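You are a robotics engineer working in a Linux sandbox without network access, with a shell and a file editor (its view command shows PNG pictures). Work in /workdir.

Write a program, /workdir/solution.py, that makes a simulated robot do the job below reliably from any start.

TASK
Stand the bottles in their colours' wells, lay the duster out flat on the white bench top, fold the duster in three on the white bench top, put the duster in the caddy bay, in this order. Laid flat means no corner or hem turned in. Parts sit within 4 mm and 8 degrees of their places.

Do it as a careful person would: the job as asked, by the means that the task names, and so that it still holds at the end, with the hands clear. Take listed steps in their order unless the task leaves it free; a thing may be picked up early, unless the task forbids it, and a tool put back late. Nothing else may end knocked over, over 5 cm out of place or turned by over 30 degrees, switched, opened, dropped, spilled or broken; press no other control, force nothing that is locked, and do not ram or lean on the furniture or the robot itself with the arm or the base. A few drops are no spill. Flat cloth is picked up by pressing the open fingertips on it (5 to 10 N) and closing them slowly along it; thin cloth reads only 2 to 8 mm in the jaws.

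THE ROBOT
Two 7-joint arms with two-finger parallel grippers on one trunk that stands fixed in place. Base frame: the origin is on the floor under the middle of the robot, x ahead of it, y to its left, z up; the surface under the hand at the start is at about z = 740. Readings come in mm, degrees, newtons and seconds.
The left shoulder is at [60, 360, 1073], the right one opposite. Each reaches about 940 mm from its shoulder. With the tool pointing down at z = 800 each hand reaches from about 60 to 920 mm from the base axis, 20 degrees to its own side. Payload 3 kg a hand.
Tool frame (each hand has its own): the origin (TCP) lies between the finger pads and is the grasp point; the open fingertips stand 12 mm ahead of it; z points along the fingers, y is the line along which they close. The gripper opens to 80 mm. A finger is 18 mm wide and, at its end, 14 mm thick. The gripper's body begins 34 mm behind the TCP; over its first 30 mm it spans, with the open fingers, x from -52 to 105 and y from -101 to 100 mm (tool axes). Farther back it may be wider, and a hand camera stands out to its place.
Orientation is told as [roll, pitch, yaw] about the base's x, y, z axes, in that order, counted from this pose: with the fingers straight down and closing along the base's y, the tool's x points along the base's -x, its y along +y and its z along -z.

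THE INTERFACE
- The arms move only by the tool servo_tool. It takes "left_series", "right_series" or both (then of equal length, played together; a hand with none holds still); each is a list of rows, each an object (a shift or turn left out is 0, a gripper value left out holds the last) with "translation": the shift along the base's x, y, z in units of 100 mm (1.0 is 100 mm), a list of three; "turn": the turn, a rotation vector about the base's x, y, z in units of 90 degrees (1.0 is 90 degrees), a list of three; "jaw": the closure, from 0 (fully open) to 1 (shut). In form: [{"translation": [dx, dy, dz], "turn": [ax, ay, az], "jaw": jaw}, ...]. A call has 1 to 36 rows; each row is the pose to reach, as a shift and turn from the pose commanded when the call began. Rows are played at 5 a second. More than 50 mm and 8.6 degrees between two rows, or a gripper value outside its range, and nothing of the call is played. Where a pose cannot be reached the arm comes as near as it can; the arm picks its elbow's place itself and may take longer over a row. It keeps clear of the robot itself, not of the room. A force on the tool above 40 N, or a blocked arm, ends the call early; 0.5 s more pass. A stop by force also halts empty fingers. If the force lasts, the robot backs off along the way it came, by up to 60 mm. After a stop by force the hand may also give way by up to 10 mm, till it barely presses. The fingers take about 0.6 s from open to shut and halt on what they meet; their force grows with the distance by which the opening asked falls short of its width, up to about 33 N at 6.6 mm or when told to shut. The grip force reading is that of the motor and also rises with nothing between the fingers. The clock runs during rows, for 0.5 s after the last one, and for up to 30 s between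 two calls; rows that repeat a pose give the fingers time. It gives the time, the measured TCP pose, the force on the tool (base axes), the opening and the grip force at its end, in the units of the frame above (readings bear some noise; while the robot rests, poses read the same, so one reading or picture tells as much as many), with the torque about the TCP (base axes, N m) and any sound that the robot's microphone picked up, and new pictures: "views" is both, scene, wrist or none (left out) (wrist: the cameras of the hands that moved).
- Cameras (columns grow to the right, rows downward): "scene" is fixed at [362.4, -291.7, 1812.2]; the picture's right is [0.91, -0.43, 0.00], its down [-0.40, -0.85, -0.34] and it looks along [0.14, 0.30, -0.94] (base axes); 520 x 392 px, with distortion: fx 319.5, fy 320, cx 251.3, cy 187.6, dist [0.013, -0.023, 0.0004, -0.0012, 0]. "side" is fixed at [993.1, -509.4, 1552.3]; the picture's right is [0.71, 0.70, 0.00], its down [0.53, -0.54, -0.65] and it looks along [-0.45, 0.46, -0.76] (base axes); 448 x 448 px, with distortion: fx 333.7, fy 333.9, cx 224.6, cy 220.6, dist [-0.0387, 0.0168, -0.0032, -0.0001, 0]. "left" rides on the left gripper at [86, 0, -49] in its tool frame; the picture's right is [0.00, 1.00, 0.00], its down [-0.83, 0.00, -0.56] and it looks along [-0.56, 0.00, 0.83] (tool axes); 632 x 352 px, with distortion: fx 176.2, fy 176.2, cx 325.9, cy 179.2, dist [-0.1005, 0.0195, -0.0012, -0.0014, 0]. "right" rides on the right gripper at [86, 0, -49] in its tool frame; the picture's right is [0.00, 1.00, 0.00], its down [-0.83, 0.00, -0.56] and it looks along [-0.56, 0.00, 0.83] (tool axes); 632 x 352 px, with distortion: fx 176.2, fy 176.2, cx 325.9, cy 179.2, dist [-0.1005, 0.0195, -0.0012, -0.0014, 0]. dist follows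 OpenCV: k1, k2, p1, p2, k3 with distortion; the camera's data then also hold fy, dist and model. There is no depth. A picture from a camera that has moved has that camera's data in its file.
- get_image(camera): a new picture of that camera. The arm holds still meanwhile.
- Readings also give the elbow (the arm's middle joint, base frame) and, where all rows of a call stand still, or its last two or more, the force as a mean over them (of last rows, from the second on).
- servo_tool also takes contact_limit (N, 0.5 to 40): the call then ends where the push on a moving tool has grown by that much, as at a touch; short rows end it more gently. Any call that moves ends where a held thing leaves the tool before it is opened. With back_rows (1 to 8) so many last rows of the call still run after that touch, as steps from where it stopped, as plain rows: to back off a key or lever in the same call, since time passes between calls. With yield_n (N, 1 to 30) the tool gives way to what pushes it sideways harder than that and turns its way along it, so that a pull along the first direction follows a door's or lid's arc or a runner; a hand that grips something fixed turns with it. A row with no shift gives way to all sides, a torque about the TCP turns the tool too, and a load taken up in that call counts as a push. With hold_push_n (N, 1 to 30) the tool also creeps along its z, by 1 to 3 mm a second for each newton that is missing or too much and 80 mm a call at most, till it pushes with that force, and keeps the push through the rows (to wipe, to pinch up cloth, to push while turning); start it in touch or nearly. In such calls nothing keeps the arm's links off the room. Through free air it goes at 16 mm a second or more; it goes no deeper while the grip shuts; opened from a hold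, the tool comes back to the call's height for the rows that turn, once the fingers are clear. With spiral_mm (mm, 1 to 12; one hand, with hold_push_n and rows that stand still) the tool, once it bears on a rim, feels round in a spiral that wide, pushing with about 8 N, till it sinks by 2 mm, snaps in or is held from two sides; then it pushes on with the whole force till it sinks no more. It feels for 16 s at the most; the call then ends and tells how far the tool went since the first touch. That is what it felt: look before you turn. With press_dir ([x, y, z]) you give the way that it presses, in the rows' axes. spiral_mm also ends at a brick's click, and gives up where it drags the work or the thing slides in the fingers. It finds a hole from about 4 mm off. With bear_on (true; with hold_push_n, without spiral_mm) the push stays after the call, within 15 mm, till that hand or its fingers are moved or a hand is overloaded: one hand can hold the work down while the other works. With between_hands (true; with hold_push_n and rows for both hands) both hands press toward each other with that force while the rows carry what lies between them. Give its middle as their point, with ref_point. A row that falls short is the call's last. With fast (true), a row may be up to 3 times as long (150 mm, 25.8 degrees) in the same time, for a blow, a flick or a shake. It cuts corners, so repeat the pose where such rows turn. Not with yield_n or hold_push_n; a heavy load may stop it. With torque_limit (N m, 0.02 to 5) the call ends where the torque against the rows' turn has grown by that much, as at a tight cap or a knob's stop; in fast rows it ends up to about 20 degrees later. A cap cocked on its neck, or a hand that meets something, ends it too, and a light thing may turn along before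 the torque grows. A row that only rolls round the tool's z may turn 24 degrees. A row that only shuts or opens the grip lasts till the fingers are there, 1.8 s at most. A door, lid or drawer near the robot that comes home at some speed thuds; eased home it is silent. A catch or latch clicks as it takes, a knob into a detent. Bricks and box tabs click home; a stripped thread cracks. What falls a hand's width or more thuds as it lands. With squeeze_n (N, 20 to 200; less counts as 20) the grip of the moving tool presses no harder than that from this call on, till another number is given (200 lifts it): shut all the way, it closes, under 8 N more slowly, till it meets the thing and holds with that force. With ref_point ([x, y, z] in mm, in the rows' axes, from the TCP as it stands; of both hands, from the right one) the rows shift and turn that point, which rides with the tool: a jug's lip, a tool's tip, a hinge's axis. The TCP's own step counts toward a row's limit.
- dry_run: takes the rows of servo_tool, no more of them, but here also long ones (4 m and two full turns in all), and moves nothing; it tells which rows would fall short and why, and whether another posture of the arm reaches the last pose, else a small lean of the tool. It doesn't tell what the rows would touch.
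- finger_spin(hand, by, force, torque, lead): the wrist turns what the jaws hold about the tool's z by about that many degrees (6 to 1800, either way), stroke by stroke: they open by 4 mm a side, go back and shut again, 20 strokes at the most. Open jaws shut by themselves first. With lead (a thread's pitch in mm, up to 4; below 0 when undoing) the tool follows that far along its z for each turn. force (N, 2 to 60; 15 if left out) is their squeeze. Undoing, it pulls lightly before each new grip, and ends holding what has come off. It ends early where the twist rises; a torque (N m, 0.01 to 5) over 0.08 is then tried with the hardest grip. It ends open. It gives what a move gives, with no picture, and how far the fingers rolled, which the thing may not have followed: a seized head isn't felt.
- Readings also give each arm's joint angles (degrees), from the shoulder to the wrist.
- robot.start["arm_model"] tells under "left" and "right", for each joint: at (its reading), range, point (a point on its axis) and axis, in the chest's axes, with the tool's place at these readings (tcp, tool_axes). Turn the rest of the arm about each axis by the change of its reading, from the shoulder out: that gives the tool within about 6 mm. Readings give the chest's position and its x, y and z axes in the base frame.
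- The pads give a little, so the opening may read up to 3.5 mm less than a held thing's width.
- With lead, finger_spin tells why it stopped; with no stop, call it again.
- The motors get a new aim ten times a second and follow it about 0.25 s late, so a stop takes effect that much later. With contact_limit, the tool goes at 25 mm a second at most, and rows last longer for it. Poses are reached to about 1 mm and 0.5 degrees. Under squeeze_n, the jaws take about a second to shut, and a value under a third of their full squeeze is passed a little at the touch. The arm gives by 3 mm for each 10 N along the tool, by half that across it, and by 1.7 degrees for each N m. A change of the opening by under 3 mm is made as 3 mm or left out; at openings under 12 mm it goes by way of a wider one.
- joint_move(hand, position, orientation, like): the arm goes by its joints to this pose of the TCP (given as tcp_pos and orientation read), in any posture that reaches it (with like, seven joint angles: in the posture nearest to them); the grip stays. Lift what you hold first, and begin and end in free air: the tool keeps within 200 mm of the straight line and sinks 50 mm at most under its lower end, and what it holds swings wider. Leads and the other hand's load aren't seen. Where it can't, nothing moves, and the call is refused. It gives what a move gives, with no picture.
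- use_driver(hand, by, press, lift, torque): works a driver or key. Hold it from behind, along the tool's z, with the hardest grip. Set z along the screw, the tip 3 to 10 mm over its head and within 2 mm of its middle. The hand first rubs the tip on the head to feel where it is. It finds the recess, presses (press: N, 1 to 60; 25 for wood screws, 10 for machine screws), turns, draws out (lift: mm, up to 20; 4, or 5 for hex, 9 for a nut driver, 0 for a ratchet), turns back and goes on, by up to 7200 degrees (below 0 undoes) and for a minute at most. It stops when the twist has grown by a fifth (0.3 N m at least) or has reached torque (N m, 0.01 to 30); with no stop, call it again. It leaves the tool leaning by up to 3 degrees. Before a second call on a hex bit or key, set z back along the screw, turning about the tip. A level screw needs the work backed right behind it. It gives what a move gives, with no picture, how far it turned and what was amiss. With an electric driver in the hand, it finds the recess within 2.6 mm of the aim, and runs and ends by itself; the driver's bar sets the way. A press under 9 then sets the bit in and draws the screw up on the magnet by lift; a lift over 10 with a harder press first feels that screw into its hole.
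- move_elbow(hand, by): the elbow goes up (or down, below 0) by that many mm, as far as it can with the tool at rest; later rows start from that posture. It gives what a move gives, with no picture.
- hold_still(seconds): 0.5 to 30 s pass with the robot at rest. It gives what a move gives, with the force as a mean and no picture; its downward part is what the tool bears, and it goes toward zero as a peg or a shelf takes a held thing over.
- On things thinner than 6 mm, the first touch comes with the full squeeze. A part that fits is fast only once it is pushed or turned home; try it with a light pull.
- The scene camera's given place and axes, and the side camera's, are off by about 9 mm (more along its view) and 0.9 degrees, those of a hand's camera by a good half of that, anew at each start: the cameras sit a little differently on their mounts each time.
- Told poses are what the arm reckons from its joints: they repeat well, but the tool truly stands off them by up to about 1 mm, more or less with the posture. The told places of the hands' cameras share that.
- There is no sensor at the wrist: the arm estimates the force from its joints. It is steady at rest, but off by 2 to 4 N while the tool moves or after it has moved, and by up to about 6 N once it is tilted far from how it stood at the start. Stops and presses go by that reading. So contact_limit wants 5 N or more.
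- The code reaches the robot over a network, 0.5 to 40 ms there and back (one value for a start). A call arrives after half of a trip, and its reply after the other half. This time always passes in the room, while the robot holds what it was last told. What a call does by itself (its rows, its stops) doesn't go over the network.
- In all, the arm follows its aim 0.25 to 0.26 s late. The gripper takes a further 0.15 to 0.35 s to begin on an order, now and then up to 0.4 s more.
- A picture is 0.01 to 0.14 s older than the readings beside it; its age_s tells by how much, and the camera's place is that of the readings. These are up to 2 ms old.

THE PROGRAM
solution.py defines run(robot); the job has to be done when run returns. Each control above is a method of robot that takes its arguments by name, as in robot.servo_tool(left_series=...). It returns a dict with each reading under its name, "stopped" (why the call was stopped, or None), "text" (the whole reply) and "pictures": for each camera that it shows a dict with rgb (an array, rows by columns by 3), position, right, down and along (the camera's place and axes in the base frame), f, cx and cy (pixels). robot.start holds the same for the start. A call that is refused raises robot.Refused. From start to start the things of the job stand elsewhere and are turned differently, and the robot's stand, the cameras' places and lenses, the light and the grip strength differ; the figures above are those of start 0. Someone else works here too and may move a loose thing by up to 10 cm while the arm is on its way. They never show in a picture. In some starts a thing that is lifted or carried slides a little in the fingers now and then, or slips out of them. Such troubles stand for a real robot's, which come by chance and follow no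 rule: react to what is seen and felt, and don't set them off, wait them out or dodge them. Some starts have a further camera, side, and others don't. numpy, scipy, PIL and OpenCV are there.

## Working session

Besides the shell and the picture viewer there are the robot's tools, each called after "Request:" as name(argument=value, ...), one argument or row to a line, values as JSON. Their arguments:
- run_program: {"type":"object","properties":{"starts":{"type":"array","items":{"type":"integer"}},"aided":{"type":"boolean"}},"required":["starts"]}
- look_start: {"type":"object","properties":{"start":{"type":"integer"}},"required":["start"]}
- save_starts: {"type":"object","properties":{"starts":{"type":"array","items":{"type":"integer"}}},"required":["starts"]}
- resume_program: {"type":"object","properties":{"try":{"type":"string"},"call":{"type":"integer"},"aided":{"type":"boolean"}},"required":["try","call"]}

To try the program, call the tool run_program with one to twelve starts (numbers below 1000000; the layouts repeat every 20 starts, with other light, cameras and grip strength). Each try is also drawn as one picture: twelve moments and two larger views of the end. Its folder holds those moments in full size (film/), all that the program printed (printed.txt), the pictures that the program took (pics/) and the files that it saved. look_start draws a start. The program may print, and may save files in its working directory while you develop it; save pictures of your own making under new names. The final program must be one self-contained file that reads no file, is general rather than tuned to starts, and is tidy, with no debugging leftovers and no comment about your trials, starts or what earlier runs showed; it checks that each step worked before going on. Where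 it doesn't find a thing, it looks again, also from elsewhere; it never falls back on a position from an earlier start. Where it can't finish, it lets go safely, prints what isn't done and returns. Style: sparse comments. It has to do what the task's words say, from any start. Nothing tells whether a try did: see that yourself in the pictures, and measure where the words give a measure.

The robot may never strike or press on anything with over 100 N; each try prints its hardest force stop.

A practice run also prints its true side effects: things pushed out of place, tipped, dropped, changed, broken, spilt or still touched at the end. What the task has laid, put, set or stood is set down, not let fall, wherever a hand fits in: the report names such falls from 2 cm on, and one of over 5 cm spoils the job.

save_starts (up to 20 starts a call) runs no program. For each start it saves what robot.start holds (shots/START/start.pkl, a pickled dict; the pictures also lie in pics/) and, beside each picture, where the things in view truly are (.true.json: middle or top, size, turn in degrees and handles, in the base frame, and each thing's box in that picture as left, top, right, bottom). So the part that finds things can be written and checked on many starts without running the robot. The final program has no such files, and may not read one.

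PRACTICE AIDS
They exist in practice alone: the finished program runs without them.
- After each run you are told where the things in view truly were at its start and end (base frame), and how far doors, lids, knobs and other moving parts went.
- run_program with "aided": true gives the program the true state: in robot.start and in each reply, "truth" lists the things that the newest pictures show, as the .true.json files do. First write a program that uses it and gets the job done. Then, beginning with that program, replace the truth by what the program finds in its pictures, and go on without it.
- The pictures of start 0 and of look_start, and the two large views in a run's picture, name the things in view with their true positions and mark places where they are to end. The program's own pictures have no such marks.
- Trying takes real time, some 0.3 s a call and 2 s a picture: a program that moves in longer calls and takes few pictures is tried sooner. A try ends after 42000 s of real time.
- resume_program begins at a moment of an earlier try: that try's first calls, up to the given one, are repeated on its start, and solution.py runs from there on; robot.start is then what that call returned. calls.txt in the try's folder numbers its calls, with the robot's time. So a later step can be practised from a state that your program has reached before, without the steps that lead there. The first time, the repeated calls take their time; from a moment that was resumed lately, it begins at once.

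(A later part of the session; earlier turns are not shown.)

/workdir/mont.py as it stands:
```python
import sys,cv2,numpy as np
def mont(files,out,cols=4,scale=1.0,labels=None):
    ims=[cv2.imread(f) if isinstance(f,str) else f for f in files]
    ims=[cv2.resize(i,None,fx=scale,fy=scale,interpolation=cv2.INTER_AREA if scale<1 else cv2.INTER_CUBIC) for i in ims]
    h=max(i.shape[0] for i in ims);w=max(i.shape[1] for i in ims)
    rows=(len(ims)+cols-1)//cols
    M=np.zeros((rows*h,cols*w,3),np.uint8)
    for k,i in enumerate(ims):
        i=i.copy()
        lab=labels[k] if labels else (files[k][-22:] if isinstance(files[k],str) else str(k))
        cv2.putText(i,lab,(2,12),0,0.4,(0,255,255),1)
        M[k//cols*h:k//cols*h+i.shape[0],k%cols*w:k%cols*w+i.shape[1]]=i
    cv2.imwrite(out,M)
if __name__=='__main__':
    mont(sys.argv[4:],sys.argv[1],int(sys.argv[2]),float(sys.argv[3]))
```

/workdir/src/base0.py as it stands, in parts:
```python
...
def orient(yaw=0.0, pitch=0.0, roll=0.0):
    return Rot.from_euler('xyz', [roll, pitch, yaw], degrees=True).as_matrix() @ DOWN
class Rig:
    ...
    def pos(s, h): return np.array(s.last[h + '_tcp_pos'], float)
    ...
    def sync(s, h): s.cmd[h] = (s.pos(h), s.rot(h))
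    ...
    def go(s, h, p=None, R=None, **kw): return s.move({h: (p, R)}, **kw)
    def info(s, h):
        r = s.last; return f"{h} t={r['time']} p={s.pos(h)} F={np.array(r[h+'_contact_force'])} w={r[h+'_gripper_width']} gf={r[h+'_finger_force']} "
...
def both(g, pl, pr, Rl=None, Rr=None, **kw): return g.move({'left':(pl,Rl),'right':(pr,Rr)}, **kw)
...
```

View /workdir/v/a.png

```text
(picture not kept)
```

View /workdir/v/b.png

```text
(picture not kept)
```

```bash
cd /workdir && cat src/base0.py > solution.py && cat >> solution.py <<'EOF'
def run(robot):
    g = Rig(robot); t0=time.time()
    T = {t['name']:t for t in robot.start['truth']}
    both(g,[*g.pos('left')[:2],1085],[*g.pos('right')[:2],1085])
    for pl,Rl,pr,Rr in [([400,400,1080],orient(0,15),[420,-400,1080],orient(0,15)),([640,330,1080],orient(0,25),[620,-330,1080],orient(0,25)),([470,170,1080],orient(0,20),[470,-130,1080],orient(0,20))]:
        both(g,pl,pr,Rl,Rr,views='wrist',step=48); print(g.info('left'),g.info('right'), [k for k in g.last if 'short' in k])
        T.update({t['name']:t for t in g.last['truth']})
    pickle.dump(T,open('truth.pkl','wb'))
    c=np.array(T['caddy']['centre']); wy=c[1]-74
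    B=[np.array(t['centre']) for n,t in T.items() if 'bottle' in n]
    RV=[([c[0]+60,wy,900],orient(0,25)),([c[0],wy+40,900],orient(80,10)),([c[0],wy+40,980],orient(80,30)),([c[0],wy-40,900],orient(-80,10))]
    for (p,R),b,yaw in zip(RV,B,(0,0,-70,0)):
        g.go('left',[*g.cmd['left'][0][:2],max(g.cmd['left'][0][2],960)])
        both(g,[b[0],b[1],960],p+np.array([0,0,30]),orient(yaw),R,step=48)
        both(g,[b[0],b[1],925],p,views='wrist'); print(g.info('left'),g.info('right'), {k:v for k,v in g.last.items() if 'short' in k})
        g.sync('left'); g.sync('right')
    d=np.array(T['duster']['centre'])
    both(g,[400,500,1050],[c[0],-250,1000],orient(0),orient(0),step=48)
    g.go('right',[d[0]+50,d[1],960],orient(0,20),views='wrist',step=48); print(g.info('right'), {k:v for k,v in g.last.items() if 'short' in k}); g.sync('right')
    g.go('right',[d[0],d[1]-60,960],orient(60,10),views='wrist',step=48); print(g.info('right'), {k:v for k,v in g.last.items() if 'short' in k})
    T.update({t['name']:t for t in g.last['truth']}); pickle.dump(T,open('truth2.pkl','wb'))
    print('real',time.time()-t0)
EOF
```

```text
(no output)
```

Request:
run_program(
  starts=[20,21,22,23,24,25,26,27,28,29],
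  aided=true,
)

```text
start 20: the program ran to its end; ended at 38 s after 19 calls; force stops 0; side effects: none; picture: runs/019_start20/film.png
truly, at the start (base frame, mm): glass cleaner bottle middle [425.0, 234.0, 818.0], turned 104.0 degrees; bath cleaner bottle middle [735.0, 175.0, 818.0], turned -13.0 degrees; wood polish bottle middle [765.0, 369.0, 818.0], turned 138.0 degrees; air freshener bottle middle [607.0, 210.0, 818.0], turned 55.0 degrees; duster middle [498.0, 61.0, 756.0], its own corners [[530.0, 73.0, 742.0], [598.0, -12.0, 742.0], [473.0, -46.0, 751.0], [394.0, 107.0, 746.0]], 44% lying open; white bench top top [745.0, -100.0, 740.0], turned -90.0 degrees; caddy bay top [575.0, -363.0, 744.0], turned -90.0 degrees; caddy middle [575.0, -400.0, 767.0], turned -90.0 degrees
truly, at the end (base frame, mm): glass cleaner bottle middle [425.0, 234.0, 818.0], turned 104.0 degrees; bath cleaner bottle middle [735.0, 175.0, 818.0], turned -13.0 degrees; wood polish bottle middle [765.0, 369.0, 818.0], turned 138.0 degrees; air freshener bottle middle [607.0, 210.0, 818.0], turned 55.0 degrees; duster middle [498.0, 61.0, 756.0], its own corners [[530.0, 73.0, 742.0], [598.0, -12.0, 742.0], [473.0, -46.0, 751.0], [394.0, 107.0, 746.0]], 44% lying open; white bench top top [745.0, -100.0, 740.0], turned -90.0 degrees; caddy bay top [575.0, -363.0, 744.0], turned -90.0 degrees; caddy leaflet middle [902.0, 17.0, 873.0], turned -85.0 degrees
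left t=2.5 p=[ 399.4  400.1 1079.8] F=[ 0.7 -1.9 -0.2] w=79.9 gf=0.0  right t=2.5 p=[ 419.3 -399.5 1080. ] F=[ 0.4  2.3 -1.6] w=79.9 gf=0.1  []
left t=5.0 p=[ 638.7  330.6 1080. ] F=[ 0.5 -2.1 -1.7] w=79.9 gf=0.0  right t=5.0 p=[ 619.  -330.1 1080.7] F=[ 1.5  1.7 -0.7] w=79.9 gf=0.0  []
left t=7.5 p=[ 470.6  170.1 1080.1] F=[-0.1 -0.1 -1. ] w=79.9 gf=0.1  right t=7.5 p=[ 470.7 -130.3 1080.1] F=[0.5 0.5 0. ] w=79.9 gf=0.1  []
left t=13.1 p=[424.3 233.8 925.2] F=[ 0.7  0.5 -0.3] w=79.9 gf=0.1  right t=13.1 p=[ 634.9 -473.4  899.8] F=[ 1.3 -0.1 -1.3] w=79.9 gf=0.0  {}
left t=17.9 p=[735.8 175.5 924.6] F=[1.3 0.1 0.5] w=79.9 gf=0.1  right t=17.9 p=[ 575.7 -434.   900.6] F=[ 0.4  0.1 -1.3] w=79.9 gf=0.1  {}
left t=22.0 p=[765.1 369.3 924.2] F=[-0.3 -0.7 -1.3] w=79.9 gf=0.1  right t=22.0 p=[ 574.6 -433.9  979.4] F=[ 1.2  0.3 -0.8] w=79.9 gf=0.1  {}
left t=28.8 p=[606.8 209.3 926.1] F=[-0.4  0.4  0.4] w=79.9 gf=0.2  right t=28.8 p=[ 575.5 -514.1  900.9] F=[-0.4  0.1 -0.9] w=79.9 gf=0.0  {}
right t=34.4 p=[547.   60.1 958.4] F=[ 0.7  0.7 -0.6] w=79.9 gf=0.0  {}
right t=37.5 p=[498.    2.4 961.5] F=[ 1.2 -0.1 -1.6] w=79.9 gf=0.0  {}
real 32.503597259521484

start 21: the program ran to its end; ended at 37 s after 19 calls; force stops 0; side effects: none; picture: runs/019_start21/film.png
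truly, at the start (base frame, mm): glass cleaner bottle middle [575.0, 196.0, 818.0], turned 151.0 degrees; bath cleaner bottle middle [477.0, 352.0, 818.0], turned 158.0 degrees; wood polish bottle middle [572.0, 358.0, 818.0], turned 162.0 degrees; air freshener bottle middle [667.0, 337.0, 818.0], turned 178.0 degrees; duster middle [403.0, 172.0, 755.0], its own corners [[428.0, 177.0, 742.0], [496.0, 93.0, 742.0], [377.0, 68.0, 742.0], [307.0, 194.0, 745.0]], 44% lying open; white bench top top [645.0, 0.0, 740.0], turned -90.0 degrees; caddy bay top [475.0, -263.0, 744.0], turned -90.0 degrees; caddy middle [475.0, -300.0, 767.0], turned -90.0 degrees
truly, at the end (base frame, mm): glass cleaner bottle middle [575.0, 196.0, 818.0], turned 151.0 degrees; bath cleaner bottle middle [477.0, 352.0, 818.0], turned 158.0 degrees; wood polish bottle middle [572.0, 358.0, 818.0], turned 162.0 degrees; air freshener bottle middle [667.0, 337.0, 818.0], turned 178.0 degrees; duster middle [403.0, 172.0, 755.0], its own corners [[428.0, 177.0, 742.0], [496.0, 93.0, 742.0], [377.0, 68.0, 742.0], [307.0, 194.0, 745.0]], 44% lying open; white bench top top [645.0, 0.0, 740.0], turned -90.0 degrees; caddy bay top [475.0, -263.0, 744.0], turned -90.0 degrees
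left t=3.5 p=[ 400.6  399.9 1080.1] F=[ 0.9 -0.3 -0.6] w=79.9 gf=0.0  right t=3.5 p=[ 419.8 -400.4 1080.2] F=[ 0.9 -0.6  0.9] w=79.9 gf=0.0  []
left t=5.3 p=[ 640.2  329.2 1080.1] F=[-0.1  1.4  0.3] w=79.9 gf=0.1  right t=5.3 p=[ 619.8 -330.  1080.1] F=[0.4 0.  1.5] w=79.9 gf=0.1  []
left t=7.8 p=[ 471.1  170.5 1079.9] F=[-0.4  0.9  0.9] w=79.9 gf=0.0  right t=7.8 p=[ 471.7 -130.4 1080. ] F=[-0.1 -0.5  0.4] w=79.9 gf=0.1  []
left t=12.8 p=[575.4 196.3 925. ] F=[ 1.4  0.9 -0.5] w=79.9 gf=0.0  right t=12.8 p=[ 534.6 -373.4  900. ] F=[ 0.5 -0.6  0.1] w=79.9 gf=0.0  {}
left t=17.9 p=[476.3 351.9 924.9] F=[ 0.7 -0.2  0.6] w=79.9 gf=0.0  right t=17.9 p=[ 475.8 -335.   900. ] F=[ 0.3 -0.7  0.6] w=79.9 gf=0.1  {}
left t=22.3 p=[572.1 357.7 924.9] F=[-0.4  1.  -1.2] w=79.9 gf=0.2  right t=22.3 p=[ 475.2 -334.4  980.6] F=[ 0.7 -0.5 -0.4] w=79.9 gf=0.1  {}
left t=29.0 p=[667.3 337.4 924.6] F=[ 0.4  1.2 -0.4] w=79.9 gf=0.0  right t=29.0 p=[ 474.8 -414.   899.5] F=[ 0.9 -0.5  0.5] w=79.9 gf=0.0  {}
right t=35.0 p=[452.5 172.5 960.5] F=[ 0.1 -0.3  0. ] w=79.9 gf=0.1  {}
right t=37.4 p=[403.1 111.6 959.6] F=[1.4 0.4 1.5] w=79.9 gf=0.0  {}
real 31.726385831832886

start 22: the program ran to its end; ended at 39 s after 19 calls; force stops 0; side effects: none; picture: runs/019_start22/film.png
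truly, at the start (base frame, mm): glass cleaner bottle middle [462.0, 288.0, 818.0], turned -7.0 degrees; bath cleaner bottle middle [542.0, 171.0, 818.0], turned -104.0 degrees; wood polish bottle middle [417.0, 384.0, 818.0], turned 104.0 degrees; air freshener bottle middle [557.0, 301.0, 818.0], turned -166.0 degrees; duster middle [400.0, 155.0, 755.0], its own corners [[434.0, 161.0, 742.0], [492.0, 68.0, 742.0], [352.0, 41.0, 750.0], [299.0, 214.0, 749.0]], 48% lying open; white bench top top [595.0, -50.0, 740.0], turned -90.0 degrees; caddy bay top [425.0, -313.0, 744.0], turned -90.0 degrees; caddy leaflet middle [729.0, 11.0, 873.0], turned -87.0 degrees; caddy middle [425.0, -350.0, 767.0], turned -90.0 degrees
truly, at the end (base frame, mm): glass cleaner bottle middle [462.0, 288.0, 818.0], turned -7.0 degrees; bath cleaner bottle middle [542.0, 171.0, 818.0], turned -104.0 degrees; wood polish bottle middle [417.0, 384.0, 818.0], turned 104.0 degrees; air freshener bottle middle [557.0, 301.0, 818.0], turned -166.0 degrees; duster middle [400.0, 155.0, 755.0], its own corners [[434.0, 161.0, 742.0], [492.0, 68.0, 742.0], [352.0, 41.0, 750.0], [299.0, 214.0, 749.0]], 48% lying open; white bench top top [595.0, -50.0, 740.0], turned -90.0 degrees; caddy bay top [425.0, -313.0, 744.0], turned -90.0 degrees; caddy leaflet middle [729.0, 11.0, 873.0], turned -87.0 degrees
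left t=2.9 p=[ 399.9  400.6 1080.3] F=[ 2.5 -0.5 -0.6] w=80.0 gf=0.1  right t=2.9 p=[ 419.2 -399.8 1080. ] F=[ 0.1  0.3 -0.3] w=80.0 gf=0.0  []
left t=5.4 p=[ 639.3  331.2 1081.5] F=[0.7 0.3 0.1] w=80.0 gf=0.0  right t=5.4 p=[ 619.7 -330.  1080.5] F=[ 0.9 -0.9 -0.8] w=80.0 gf=0.1  []
left t=7.9 p=[ 470.8  170.2 1080.3] F=[0.  0.4 0.7] w=80.0 gf=0.0  right t=7.9 p=[ 471.2 -130.4 1079.6] F=[ 0.   0.1 -0.9] w=80.0 gf=0.1  []
left t=13.6 p=[461.5 287.8 924.9] F=[ 1.3  0.4 -1.6] w=80.0 gf=0.0  right t=13.6 p=[ 484.2 -423.6  900.2] F=[ 0.2  1.7 -0.7] w=80.0 gf=0.0  {}
left t=19.0 p=[542.6 171.2 924.7] F=[ 1.2 -1.8 -0.5] w=80.0 gf=0.0  right t=19.0 p=[ 425.6 -384.1  900.2] F=[-0.2 -0.4 -0.4] w=80.0 gf=0.0  {}
left t=23.2 p=[416.7 383.9 925.7] F=[-0.2  0.1  0. ] w=80.0 gf=0.1  right t=23.2 p=[ 425.2 -383.7  979.5] F=[ 1.1 -0.8  0.9] w=80.0 gf=0.1  {}
left t=30.2 p=[557.8 301.2 924.6] F=[ 2.2 -2.  -0.3] w=80.0 gf=0.0  right t=30.2 p=[ 425.  -464.5  900.4] F=[ 1.  -0.8 -0.1] w=80.0 gf=0.0  {}
right t=36.2 p=[449.5 154.9 959.3] F=[-0.5 -0.8  0.1] w=80.0 gf=0.1  {}
right t=38.6 p=[400.4  94.5 960.4] F=[ 0.8  0.5 -1. ] w=80.0 gf=0.0  {}
real 32.40955901145935

start 23: the program ran to its end; ended at 37 s after 19 calls; force stops 0; side effects: none; picture: runs/019_start23/film.png
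truly, at the start (base frame, mm): glass cleaner bottle middle [556.0, 366.0, 818.0], turned 119.0 degrees; bath cleaner bottle middle [463.0, 292.0, 818.0], turned 82.0 degrees; wood polish bottle middle [276.0, 349.0, 818.0], turned 154.0 degrees; air freshener bottle middle [640.0, 155.0, 818.0], turned -7.0 degrees; duster middle [385.0, 106.0, 755.0], its own corners [[400.0, 152.0, 742.0], [493.0, 65.0, 742.0], [396.0, -5.0, 759.0], [280.0, 101.0, 750.0]], 41% lying open; white bench top top [595.0, -100.0, 740.0], turned -90.0 degrees; caddy bay top [425.0, -363.0, 744.0], turned -90.0 degrees; caddy leaflet middle [768.0, -122.0, 873.0], turned -101.0 degrees; caddy middle [425.0, -400.0, 767.0], turned -90.0 degrees
truly, at the end (base frame, mm): glass cleaner bottle middle [556.0, 366.0, 818.0], turned 119.0 degrees; bath cleaner bottle middle [463.0, 292.0, 818.0], turned 82.0 degrees; wood polish bottle middle [276.0, 349.0, 818.0], turned 154.0 degrees; air freshener bottle middle [640.0, 155.0, 818.0], turned -7.0 degrees; duster middle [385.0, 106.0, 755.0], its own corners [[400.0, 152.0, 742.0], [493.0, 65.0, 742.0], [396.0, -5.0, 759.0], [280.0, 101.0, 750.0]], 41% lying open; white bench top top [595.0, -100.0, 740.0], turned -90.0 degrees; caddy bay top [425.0, -363.0, 744.0], turned -90.0 degrees; caddy leaflet middle [768.0, -122.0, 873.0], turned -101.0 degrees; address label middle [385.0, 875.0, 815.0], turned -90.0 degrees
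left t=3.4 p=[ 400.1  400.2 1080. ] F=[-0.7  0.   0.2] w=80.1 gf=0.1  right t=3.4 p=[ 420.1 -399.3 1080.2] F=[ 0.  -0.3  0.9] w=80.1 gf=0.1  []
left t=5.9 p=[ 639.9  329.9 1080.4] F=[ 0.6 -0.5 -0.4] w=80.1 gf=0.0  right t=5.9 p=[ 621.2 -330.  1079.5] F=[-0.1  0.4  0.7] w=80.1 gf=0.0  []
left t=8.3 p=[ 470.5  170.8 1079.8] F=[-1.5  0.8  0.9] w=80.1 gf=0.1  right t=8.3 p=[ 470.6 -129.6 1080.4] F=[-0.7  2.   0.2] w=80.1 gf=0.0  []
left t=14.1 p=[555.9 366.  924.9] F=[-0.5  0.   0. ] w=80.1 gf=0.1  right t=14.1 p=[ 485.  -473.7  900.3] F=[-0.3  1.3  0.2] w=80.1 gf=0.0  {}
left t=18.6 p=[462.5 292.5 924.9] F=[ 1.1 -0.6  0.5] w=80.1 gf=0.1  right t=18.6 p=[ 425.4 -433.8  899.7] F=[ 0.  -0.9  0.7] w=80.1 gf=0.0  {}
left t=22.9 p=[301.1 341.8 960. ] F=[-0.7  0.4  0.6] w=80.1 gf=0.1  right t=22.9 p=[ 424.2 -434.2  968.9] F=[-0.4 -2.1  1.8] w=80.1 gf=0.2  {}
left t=29.6 p=[640.  154.7 926. ] F=[-0.1  0.8  0.3] w=80.1 gf=0.1  right t=29.6 p=[ 425.5 -513.8  900.2] F=[-0.2  1.1  0.7] w=80.1 gf=0.2  {}
right t=34.8 p=[434.7 105.8 960.2] F=[-0.9 -0.1  0.9] w=80.1 gf=0.2  {}
right t=37.1 p=[385.   45.7 959.7] F=[-1.1  2.2  0.7] w=80.1 gf=0.2  {}
real 31.849068641662598

start 24: the program ran to its end; ended at 36 s after 19 calls; force stops 0; side effects: none; picture: runs/019_start24/film.png
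truly, at the start (base frame, mm): glass cleaner bottle middle [560.0, 253.0, 818.0], turned 144.0 degrees; bath cleaner bottle middle [679.0, 150.0, 818.0], turned -29.0 degrees; wood polish bottle middle [772.0, 218.0, 818.0], turned 73.0 degrees; air freshener bottle middle [655.0, 430.0, 818.0], turned 36.0 degrees; duster middle [534.0, 66.0, 754.0], its own corners [[572.0, 70.0, 742.0], [622.0, -21.0, 742.0], [483.0, -46.0, 744.0], [437.0, 151.0, 742.0]], 49% lying open; white bench top top [745.0, -100.0, 740.0], turned -90.0 degrees; caddy bay top [575.0, -363.0, 744.0], turned -90.0 degrees; caddy middle [575.0, -400.0, 767.0], turned -90.0 degrees; caddy leaflet middle [923.0, -42.0, 873.0], turned -89.0 degrees
truly, at the end (base frame, mm): glass cleaner bottle middle [560.0, 253.0, 818.0], turned 144.0 degrees; bath cleaner bottle middle [679.0, 150.0, 818.0], turned -29.0 degrees; wood polish bottle middle [772.0, 218.0, 818.0], turned 73.0 degrees; air freshener bottle middle [655.0, 430.0, 818.0], turned 36.0 degrees; duster middle [534.0, 66.0, 754.0], its own corners [[572.0, 70.0, 742.0], [622.0, -21.0, 742.0], [483.0, -46.0, 744.0], [437.0, 151.0, 742.0]], 49% lying open; white bench top top [745.0, -100.0, 740.0], turned -90.0 degrees; caddy bay top [575.0, -363.0, 744.0], turned -90.0 degrees; caddy leaflet middle [923.0, -42.0, 873.0], turned -89.0 degrees
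left t=2.8 p=[ 399.6  400.2 1080.9] F=[-0.7 -0.6 -2.6] w=80.0 gf=0.0  right t=2.8 p=[ 419.9 -400.2 1079.9] F=[ 0.6 -0.2 -0.4] w=80.0 gf=0.0  []
left t=5.3 p=[ 639.5  330.2 1081. ] F=[-0.7  0.3 -1.9] w=80.0 gf=0.1  right t=5.3 p=[ 620.1 -329.6 1080.6] F=[ 0.4 -0.3 -0.2] w=80.0 gf=0.0  []
left t=7.0 p=[ 468.2  170.4 1080.8] F=[ 1.2  1.4 -1. ] w=80.0 gf=0.1  right t=7.0 p=[ 468.9 -129.6 1080.2] F=[-0.3 -0.1  0.8] w=80.0 gf=0.0  []
left t=12.4 p=[560.4 253.3 925.4] F=[ 1.7  1.  -1.6] w=80.0 gf=0.0  right t=12.4 p=[ 636.  -473.3  900.5] F=[ 1.2  0.1 -0.3] w=80.0 gf=0.0  {}
left t=17.7 p=[678.5 149.9 924.6] F=[ 0.4 -0.6 -1.5] w=80.0 gf=0.1  right t=17.7 p=[ 573.9 -434.1  899.5] F=[ 0.4 -0.3 -0.8] w=80.0 gf=0.0  {}
left t=22.0 p=[772.  217.7 924.8] F=[ 1.7  1.  -1.3] w=80.0 gf=0.0  right t=22.0 p=[ 576.  -434.1  980.2] F=[0.9 1.1 0.9] w=80.0 gf=0.1  {}
left t=28.8 p=[654.9 430.1 924.9] F=[ 0.2 -0.4 -1.8] w=80.0 gf=0.0  right t=28.8 p=[ 574.4 -514.1  899.7] F=[ 1.5 -0.4 -1.6] w=80.0 gf=0.0  {}
right t=33.6 p=[584.4  66.1 960.6] F=[ 1.8 -1.1  0. ] w=80.0 gf=0.1  {}
right t=35.9 p=[533.9   5.4 958.5] F=[ 0.4  1.2 -0.5] w=80.0 gf=0.0  {}
real 31.33025574684143

start 25: the program ran to its end; ended at 37 s after 19 calls; force stops 0; side effects: none; picture: runs/019_start25/film.png
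truly, at the start (base frame, mm): glass cleaner bottle middle [846.0, 174.0, 818.0], turned 12.0 degrees; bath cleaner bottle middle [736.0, 193.0, 818.0], turned -5.0 degrees; wood polish bottle middle [820.0, 306.0, 818.0], turned 50.0 degrees; air freshener bottle middle [554.0, 375.0, 818.0], turned 136.0 degrees; duster middle [498.0, 157.0, 755.0], its own corners [[524.0, 152.0, 742.0], [591.0, 76.0, 742.0], [441.0, 40.0, 742.0], [390.0, 212.0, 748.0]], 46% lying open; white bench top top [745.0, -50.0, 740.0], turned -90.0 degrees; caddy bay top [575.0, -313.0, 744.0], turned -90.0 degrees; caddy middle [575.0, -350.0, 767.0], turned -90.0 degrees; caddy leaflet middle [982.0, -138.0, 873.0], turned -84.0 degrees
truly, at the end (base frame, mm): glass cleaner bottle middle [846.0, 174.0, 818.0], turned 12.0 degrees; bath cleaner bottle middle [736.0, 193.0, 818.0], turned -5.0 degrees; wood polish bottle middle [820.0, 306.0, 818.0], turned 50.0 degrees; air freshener bottle middle [554.0, 375.0, 818.0], turned 136.0 degrees; duster middle [498.0, 157.0, 755.0], its own corners [[524.0, 152.0, 742.0], [591.0, 76.0, 742.0], [441.0, 40.0, 742.0], [390.0, 212.0, 748.0]], 46% lying open; white bench top top [745.0, -50.0, 740.0], turned -90.0 degrees; caddy bay top [575.0, -313.0, 744.0], turned -90.0 degrees
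left t=2.9 p=[ 399.9  400.2 1079.9] F=[ 1.6  0.  -0.5] w=80.0 gf=0.1  right t=2.9 p=[ 419.5 -399.8 1079.2] F=[ 0.7 -0.7  1. ] w=80.0 gf=0.1  []
left t=5.4 p=[ 639.4  330.4 1080.9] F=[-0.6 -0.7 -1.5] w=80.0 gf=0.0  right t=5.4 p=[ 619.  -330.3 1080.2] F=[ 0.  -0.8  1.9] w=80.0 gf=0.1  []
left t=7.9 p=[ 470.5  170.1 1080. ] F=[-0.9 -1.   0.7] w=80.0 gf=0.1  right t=7.9 p=[ 471.5 -130.3 1079.6] F=[-1.1 -1.1  0.5] w=80.0 gf=0.0  []
left t=13.8 p=[837.6 174.4 927.1] F=[ 0.4  1.7 -0.4] w=80.0 gf=0.2  right t=13.8 p=[ 635.3 -423.4  899.7] F=[ 0.1 -0.8  0.7] w=80.0 gf=0.1  {}
left t=18.4 p=[735.6 192.1 924.5] F=[-0.3  0.8 -0.4] w=80.0 gf=0.0  right t=18.4 p=[ 574.7 -384.   899.6] F=[0.4 0.2 1. ] w=80.0 gf=0.2  {}
left t=22.7 p=[820.3 307.3 925.2] F=[ 0.6 -0.9  0. ] w=80.0 gf=0.1  right t=22.7 p=[ 575.  -384.   980.1] F=[-0.6 -1.7  1. ] w=80.0 gf=0.1  {}
left t=29.4 p=[554.2 374.1 924.8] F=[-1.2  0.2  0.3] w=80.0 gf=0.1  right t=29.4 p=[ 574.7 -464.4  900.2] F=[-0.3 -1.  -0.1] w=80.0 gf=0.1  {}
right t=34.7 p=[547.8 157.  960.1] F=[ 1.5 -1.   0. ] w=80.0 gf=0.0  {}
right t=37.0 p=[498.4  97.  960.2] F=[ 0.2 -0.9  1.9] w=80.0 gf=0.0  {}
real 31.68251085281372

start 26: the program ran to its end; ended at 36 s after 19 calls; force stops 0; side effects: none; picture: runs/019_start26/film.png
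truly, at the start (base frame, mm): glass cleaner bottle middle [374.0, 302.0, 818.0], turned -76.0 degrees; bath cleaner bottle middle [570.0, 158.0, 818.0], turned -136.0 degrees; wood polish bottle middle [755.0, 327.0, 818.0], turned -61.0 degrees; air freshener bottle middle [491.0, 305.0, 818.0], turned -178.0 degrees; duster middle [395.0, 160.0, 757.0], its own corners [[417.0, 168.0, 742.0], [485.0, 80.0, 742.0], [358.0, 66.0, 743.0], [295.0, 215.0, 748.0]], 43% lying open; white bench top top [645.0, -50.0, 740.0], turned -90.0 degrees; caddy bay top [475.0, -313.0, 744.0], turned -90.0 degrees; caddy middle [475.0, -350.0, 767.0], turned -90.0 degrees
truly, at the end (base frame, mm): glass cleaner bottle middle [374.0, 302.0, 818.0], turned -76.0 degrees; bath cleaner bottle middle [570.0, 158.0, 818.0], turned -136.0 degrees; wood polish bottle middle [755.0, 327.0, 818.0], turned -61.0 degrees; air freshener bottle middle [491.0, 305.0, 818.0], turned -178.0 degrees; duster middle [395.0, 160.0, 757.0], its own corners [[417.0, 168.0, 742.0], [485.0, 80.0, 742.0], [358.0, 66.0, 743.0], [295.0, 215.0, 748.0]], 43% lying open; white bench top top [645.0, -50.0, 740.0], turned -90.0 degrees; caddy bay top [475.0, -313.0, 744.0], turned -90.0 degrees
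left t=2.8 p=[ 399.9  400.3 1079.5] F=[ 1.2 -1.5  0.9] w=80.0 gf=0.0  right t=2.8 p=[ 420.1 -399.6 1079.6] F=[ 0.5  2.1 -0.2] w=80.0 gf=0.1  []
left t=5.3 p=[ 639.5  330.3 1080.8] F=[ 0.4 -0.5 -0.8] w=80.0 gf=0.1  right t=5.3 p=[ 619.5 -329.8 1081. ] F=[-1.2  0.4 -0.2] w=80.0 gf=0.0  []
left t=7.8 p=[ 470.8  169.9 1080.3] F=[-0.2  0.5  1.2] w=80.0 gf=0.1  right t=7.8 p=[ 471.  -129.8 1080.4] F=[-1.   0.5  0.4] w=80.0 gf=0.0  []
left t=13.0 p=[373.7 301.9 924.9] F=[0.1 0.6 0.6] w=80.0 gf=0.1  right t=13.0 p=[ 534.9 -423.5  899.9] F=[-1.   0.5 -1.4] w=80.0 gf=0.0  {}
left t=17.5 p=[570.4 157.9 925.1] F=[ 0.4 -0.4  0.6] w=80.0 gf=0.1  right t=17.5 p=[ 475.1 -383.8  900.2] F=[-0.6  0.5 -1.8] w=80.0 gf=0.1  {}
left t=22.1 p=[755.  326.9 924.4] F=[0.1 0.4 0.6] w=80.0 gf=0.2  right t=22.1 p=[ 475.  -384.5  980.4] F=[-1.5  1.  -0.7] w=80.0 gf=0.0  {}
left t=28.6 p=[490.8 304.6 925.4] F=[ 0.7 -0.7  2.2] w=80.0 gf=0.0  right t=28.6 p=[ 474.6 -463.5  899.3] F=[ 0.6  1.3 -0.3] w=80.0 gf=0.0  {}
right t=34.0 p=[445.5 159.9 959.5] F=[-0.8  1.1 -0.4] w=80.0 gf=0.1  {}
right t=36.4 p=[394.9 100.  960.9] F=[ 0.   1.5 -1.2] w=80.0 gf=0.0  {}
real 32.088820457458496

start 27: the program ran to its end; ended at 39 s after 19 calls; force stops 0; side effects: none; picture: runs/019_start27/film.png
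truly, at the start (base frame, mm): glass cleaner bottle middle [438.0, 410.0, 818.0], turned -13.0 degrees; bath cleaner bottle middle [643.0, 189.0, 818.0], turned -6.0 degrees; wood polish bottle middle [559.0, 279.0, 818.0], turned 168.0 degrees; air freshener bottle middle [524.0, 370.0, 818.0], turned 148.0 degrees; duster middle [409.0, 160.0, 755.0], its own corners [[436.0, 164.0, 742.0], [506.0, 80.0, 742.0], [346.0, 51.0, 742.0], [302.0, 247.0, 742.0]], 49% lying open; white bench top top [645.0, 0.0, 740.0], turned -90.0 degrees; caddy bay top [475.0, -263.0, 744.0], turned -90.0 degrees; caddy middle [475.0, -300.0, 767.0], turned -90.0 degrees; caddy leaflet middle [847.0, 65.0, 873.0], turned -102.0 degrees
truly, at the end (base frame, mm): glass cleaner bottle middle [438.0, 410.0, 818.0], turned -13.0 degrees; bath cleaner bottle middle [643.0, 189.0, 818.0], turned -6.0 degrees; wood polish bottle middle [559.0, 279.0, 818.0], turned 168.0 degrees; air freshener bottle middle [524.0, 370.0, 818.0], turned 148.0 degrees; duster middle [409.0, 160.0, 755.0], its own corners [[436.0, 164.0, 742.0], [506.0, 80.0, 742.0], [346.0, 51.0, 742.0], [302.0, 247.0, 742.0]], 49% lying open; white bench top top [645.0, 0.0, 740.0], turned -90.0 degrees; caddy bay top [475.0, -263.0, 744.0], turned -90.0 degrees
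left t=3.6 p=[ 399.8  399.9 1080. ] F=[0.3 0.2 3.2] w=80.0 gf=0.1  right t=3.6 p=[ 420.4 -399.1 1080.5] F=[-0.7  1.5  1. ] w=80.0 gf=0.0  []
left t=6.2 p=[ 639.7  329.7 1081. ] F=[0.  1.3 1.8] w=80.0 gf=0.0  right t=6.2 p=[ 619.7 -330.3 1080.5] F=[0.1 0.6 0. ] w=80.0 gf=0.1  []
left t=8.8 p=[ 469.9  170.4 1080.2] F=[-0.2  0.7  1.6] w=80.0 gf=0.0  right t=8.8 p=[ 470.1 -130.  1079.9] F=[-0.1  0.8  0.7] w=80.0 gf=0.1  []
left t=12.1 p=[438.  409.6 925.5] F=[0.3 1.5 2.2] w=80.0 gf=0.0  right t=12.1 p=[ 535.4 -374.5  900.9] F=[0.1 2.  1.9] w=80.0 gf=0.1  {}
left t=18.4 p=[642.2 190.3 924.5] F=[0.4 0.5 3.1] w=80.0 gf=0.0  right t=18.4 p=[ 474.7 -333.7  899.3] F=[ 0.8  0.8 -1.8] w=80.0 gf=0.0  {}
left t=23.2 p=[559.7 277.8 924.6] F=[-1.6  1.2  0.1] w=80.0 gf=0.0  right t=23.2 p=[ 475.  -333.2  979.9] F=[ 0.9  0.2 -1.3] w=80.0 gf=0.0  {}
left t=30.0 p=[523.9 369.7 926. ] F=[0.2 2.1 2.4] w=80.0 gf=0.1  right t=30.0 p=[ 474.6 -414.2  900.4] F=[ 0.3 -0.3  0.9] w=80.0 gf=0.0  {}
right t=36.0 p=[459.3 159.3 959.6] F=[0.1 1.2 1.7] w=80.0 gf=0.1  {}
right t=39.1 p=[409.1 100.4 959.6] F=[ 1.9  0.4 -0.7] w=80.0 gf=0.1  {}
real 32.753759145736694

start 28: the program ran to its end; ended at 40 s after 19 calls; force stops 0; side effects: none; picture: runs/019_start28/film.png
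truly, at the start (base frame, mm): glass cleaner bottle middle [546.0, 293.0, 818.0], turned -12.0 degrees; bath cleaner bottle middle [801.0, 349.0, 818.0], turned -156.0 degrees; wood polish bottle middle [567.0, 383.0, 818.0], turned 20.0 degrees; air freshener bottle middle [678.0, 252.0, 818.0], turned 51.0 degrees; duster middle [573.0, 108.0, 755.0], its own corners [[589.0, 142.0, 742.0], [671.0, 48.0, 742.0], [567.0, -18.0, 742.0], [459.0, 121.0, 748.0]], 44% lying open; white bench top top [795.0, -100.0, 740.0], turned -90.0 degrees; caddy bay top [625.0, -363.0, 744.0], turned -90.0 degrees; caddy middle [625.0, -400.0, 767.0], turned -90.0 degrees
truly, at the end (base frame, mm): glass cleaner bottle middle [546.0, 293.0, 818.0], turned -12.0 degrees; bath cleaner bottle middle [801.0, 349.0, 818.0], turned -156.0 degrees; wood polish bottle middle [567.0, 383.0, 818.0], turned 20.0 degrees; air freshener bottle middle [678.0, 252.0, 818.0], turned 51.0 degrees; duster middle [573.0, 108.0, 755.0], its own corners [[589.0, 142.0, 742.0], [671.0, 48.0, 742.0], [567.0, -18.0, 742.0], [459.0, 121.0, 748.0]], 44% lying open; white bench top top [795.0, -100.0, 740.0], turned -90.0 degrees; caddy bay top [625.0, -363.0, 744.0], turned -90.0 degrees
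left t=2.7 p=[ 399.4  400.2 1080.5] F=[-0.1 -0.1 -0.4] w=80.1 gf=0.1  right t=2.7 p=[ 419.8 -400.1 1079.5] F=[ 2.   1.7 -0.3] w=80.1 gf=0.1  []
left t=5.2 p=[ 638.9  330.3 1080.7] F=[ 2.   0.2 -1.3] w=80.1 gf=0.0  right t=5.2 p=[ 619.2 -329.7 1080.7] F=[ 1.7 -0.8 -0.5] w=80.1 gf=0.1  []
left t=7.7 p=[ 470.5  170.5 1079.9] F=[-2.4  0.4 -0.6] w=80.1 gf=0.1  right t=7.7 p=[ 471.2 -130.6 1079. ] F=[ 3.1 -0.6  2.2] w=80.1 gf=0.1  []
left t=12.6 p=[545.9 293.2 925.4] F=[ 1.6 -0.2  0. ] w=80.1 gf=0.0  right t=12.6 p=[ 685.7 -472.9  899.9] F=[ 1.8  0.1 -1.3] w=80.1 gf=0.2  {}
left t=17.9 p=[801.4 349.3 924.7] F=[-1.1 -0.3 -0.8] w=80.1 gf=0.0  right t=17.9 p=[ 625.  -434.8  899.3] F=[ 1.6  1.7 -0.9] w=80.1 gf=0.1  {}
left t=22.6 p=[567.2 382.9 925.5] F=[-0.2  2.   0.8] w=80.1 gf=0.1  right t=22.6 p=[ 624.4 -433.8  980.5] F=[-0.1 -0.3 -1.8] w=80.1 gf=0.1  {}
left t=30.0 p=[677.1 251.9 924.7] F=[1.6 0.7 1.4] w=80.1 gf=0.0  right t=30.0 p=[ 625.2 -514.   901.1] F=[ 3.   0.7 -0.8] w=80.1 gf=0.0  {}
right t=36.7 p=[623.3 106.  960.1] F=[ 1.6 -0.5 -0.3] w=80.1 gf=0.0  {}
right t=39.8 p=[572.2  50.1 958.5] F=[1.4 1.1 0.1] w=80.1 gf=0.1  {}
real 33.45070934295654

start 29: the program ran to its end; ended at 36 s after 19 calls; force stops 0; side effects: none; picture: runs/019_start29/film.png
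truly, at the start (base frame, mm): glass cleaner bottle middle [586.0, -53.0, 818.0], turned -8.0 degrees; bath cleaner bottle middle [655.0, 85.0, 818.0], turned -100.0 degrees; wood polish bottle middle [423.0, 304.0, 818.0], turned 22.0 degrees; air freshener bottle middle [597.0, 226.0, 818.0], turned -107.0 degrees; duster middle [386.0, 21.0, 756.0], its own corners [[416.0, 23.0, 745.0], [482.0, -56.0, 742.0], [348.0, -88.0, 742.0], [286.0, 74.0, 748.0]], 45% lying open; white bench top top [645.0, -150.0, 740.0], turned -90.0 degrees; caddy bay top [475.0, -413.0, 744.0], turned -90.0 degrees; caddy leaflet middle [846.0, -229.0, 873.0], turned -90.0 degrees; caddy middle [475.0, -450.0, 767.0], turned -90.0 degrees
truly, at the end (base frame, mm): glass cleaner bottle middle [586.0, -53.0, 818.0], turned -8.0 degrees; bath cleaner bottle middle [655.0, 85.0, 818.0], turned -100.0 degrees; wood polish bottle middle [423.0, 304.0, 818.0], turned 22.0 degrees; air freshener bottle middle [597.0, 226.0, 818.0], turned -107.0 degrees; duster middle [386.0, 21.0, 756.0], its own corners [[416.0, 23.0, 745.0], [482.0, -56.0, 742.0], [348.0, -88.0, 742.0], [286.0, 74.0, 748.0]], 45% lying open; white bench top top [645.0, -150.0, 740.0], turned -90.0 degrees; caddy bay top [475.0, -413.0, 744.0], turned -90.0 degrees; label feeder middle [461.0, 825.0, 777.0], turned -90.0 degrees
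left t=2.7 p=[ 399.9  399.9 1080.3] F=[0.1 1.9 0.6] w=79.9 gf=0.1  right t=2.7 p=[ 420.2 -399.7 1079.6] F=[-0.3  0.   1.5] w=79.9 gf=0.0  []
left t=4.7 p=[ 640.6  329.9 1079.2] F=[-0.1  1.3  0.7] w=79.9 gf=0.0  right t=4.7 p=[ 620.3 -330.  1079. ] F=[-2.   1.2  0.7] w=79.9 gf=0.0  []
left t=7.2 p=[ 469.6  170.1 1079.7] F=[0.6 0.9 0.6] w=79.9 gf=0.0  right t=7.2 p=[ 471.  -130.3 1079.7] F=[-1.6  0.9  0.6] w=79.9 gf=0.0  []
left t=11.9 p=[585.9 -53.5 924.8] F=[ 1.3 -0.6 -1. ] w=79.9 gf=0.0  right t=11.9 p=[ 535.1 -524.1  900. ] F=[-1.1  1.4  1.6] w=79.9 gf=0.1  {}
left t=16.5 p=[655.1  85.3 925.5] F=[2.6 0.  0.1] w=79.9 gf=0.1  right t=16.5 p=[ 475.5 -483.5  900.2] F=[-1.1 -0.1  1.6] w=79.9 gf=0.0  {}
left t=20.9 p=[423.1 304.2 924.7] F=[-0.1  0.8 -0.4] w=79.9 gf=0.1  right t=20.9 p=[ 474.7 -484.4  979.3] F=[-1.7  0.3  0.7] w=79.9 gf=0.1  {}
left t=27.7 p=[596.7 225.9 925.2] F=[ 0.2 -1.1  0. ] w=79.9 gf=0.0  right t=27.7 p=[ 474.9 -563.7  900.5] F=[-1.8 -1.2  1.5] w=79.9 gf=0.1  {}
right t=33.2 p=[436.8  19.5 959.9] F=[-1.2  1.1  2.7] w=79.9 gf=0.2  {}
right t=36.3 p=[385.3 -37.  960.2] F=[-0.2  0.7  2.3] w=79.9 gf=0.0  {}
real 31.632452487945557
```

```bash
cd /workdir && cat runs/019_start23/calls.txt | cut -c1-260 | sed -n 9,16p; ls runs/019_start23 runs/019_start23/pics | tr '\n' ' '; python -c "
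from mont import mont
import glob
fs=sorted(glob.glob('runs/019_start24/pics/*.png'))
fs=[f for f in fs if '000_' not in f]
mont(fs,'v/a.png',4,0.78,[f[-13:] for f in fs])"
```

```text
9 17.7 s servo_tool
10 18.6 s servo_tool
11 19.3 s servo_tool
12 22.2 s servo_tool
13 22.9 s servo_tool
14 23.6 s servo_tool
15 28.7 s servo_tool
16 29.6 s servo_tool
runs/019_start23: calls.txt film film.png pics printed.txt solution.py truth.pkl truth2.pkl  runs/019_start23/pics: 000_left.json 000_left.png 000_right.json 000_right.png 000_scene.json 000_scene.png 000_side.json 000_side.png 002_left.json 002_left.png 002_right.json 002_right.png 003_left.json 003_left.png 003_right.json 003_right.png 005_left.json 005_left.png 005_right.json 005_right.png 009_left.json 009_left.png 009_right.json 009_right.png 013_left.json 013_left.png 013_right.json 013_right.png 016_left.json 016_left.png 016_right.json 016_right.png 021_left.json 021_left.png 021_right.json 021_right.png 023_right.json 023_right.png 025_right.json 025_right.png 
```

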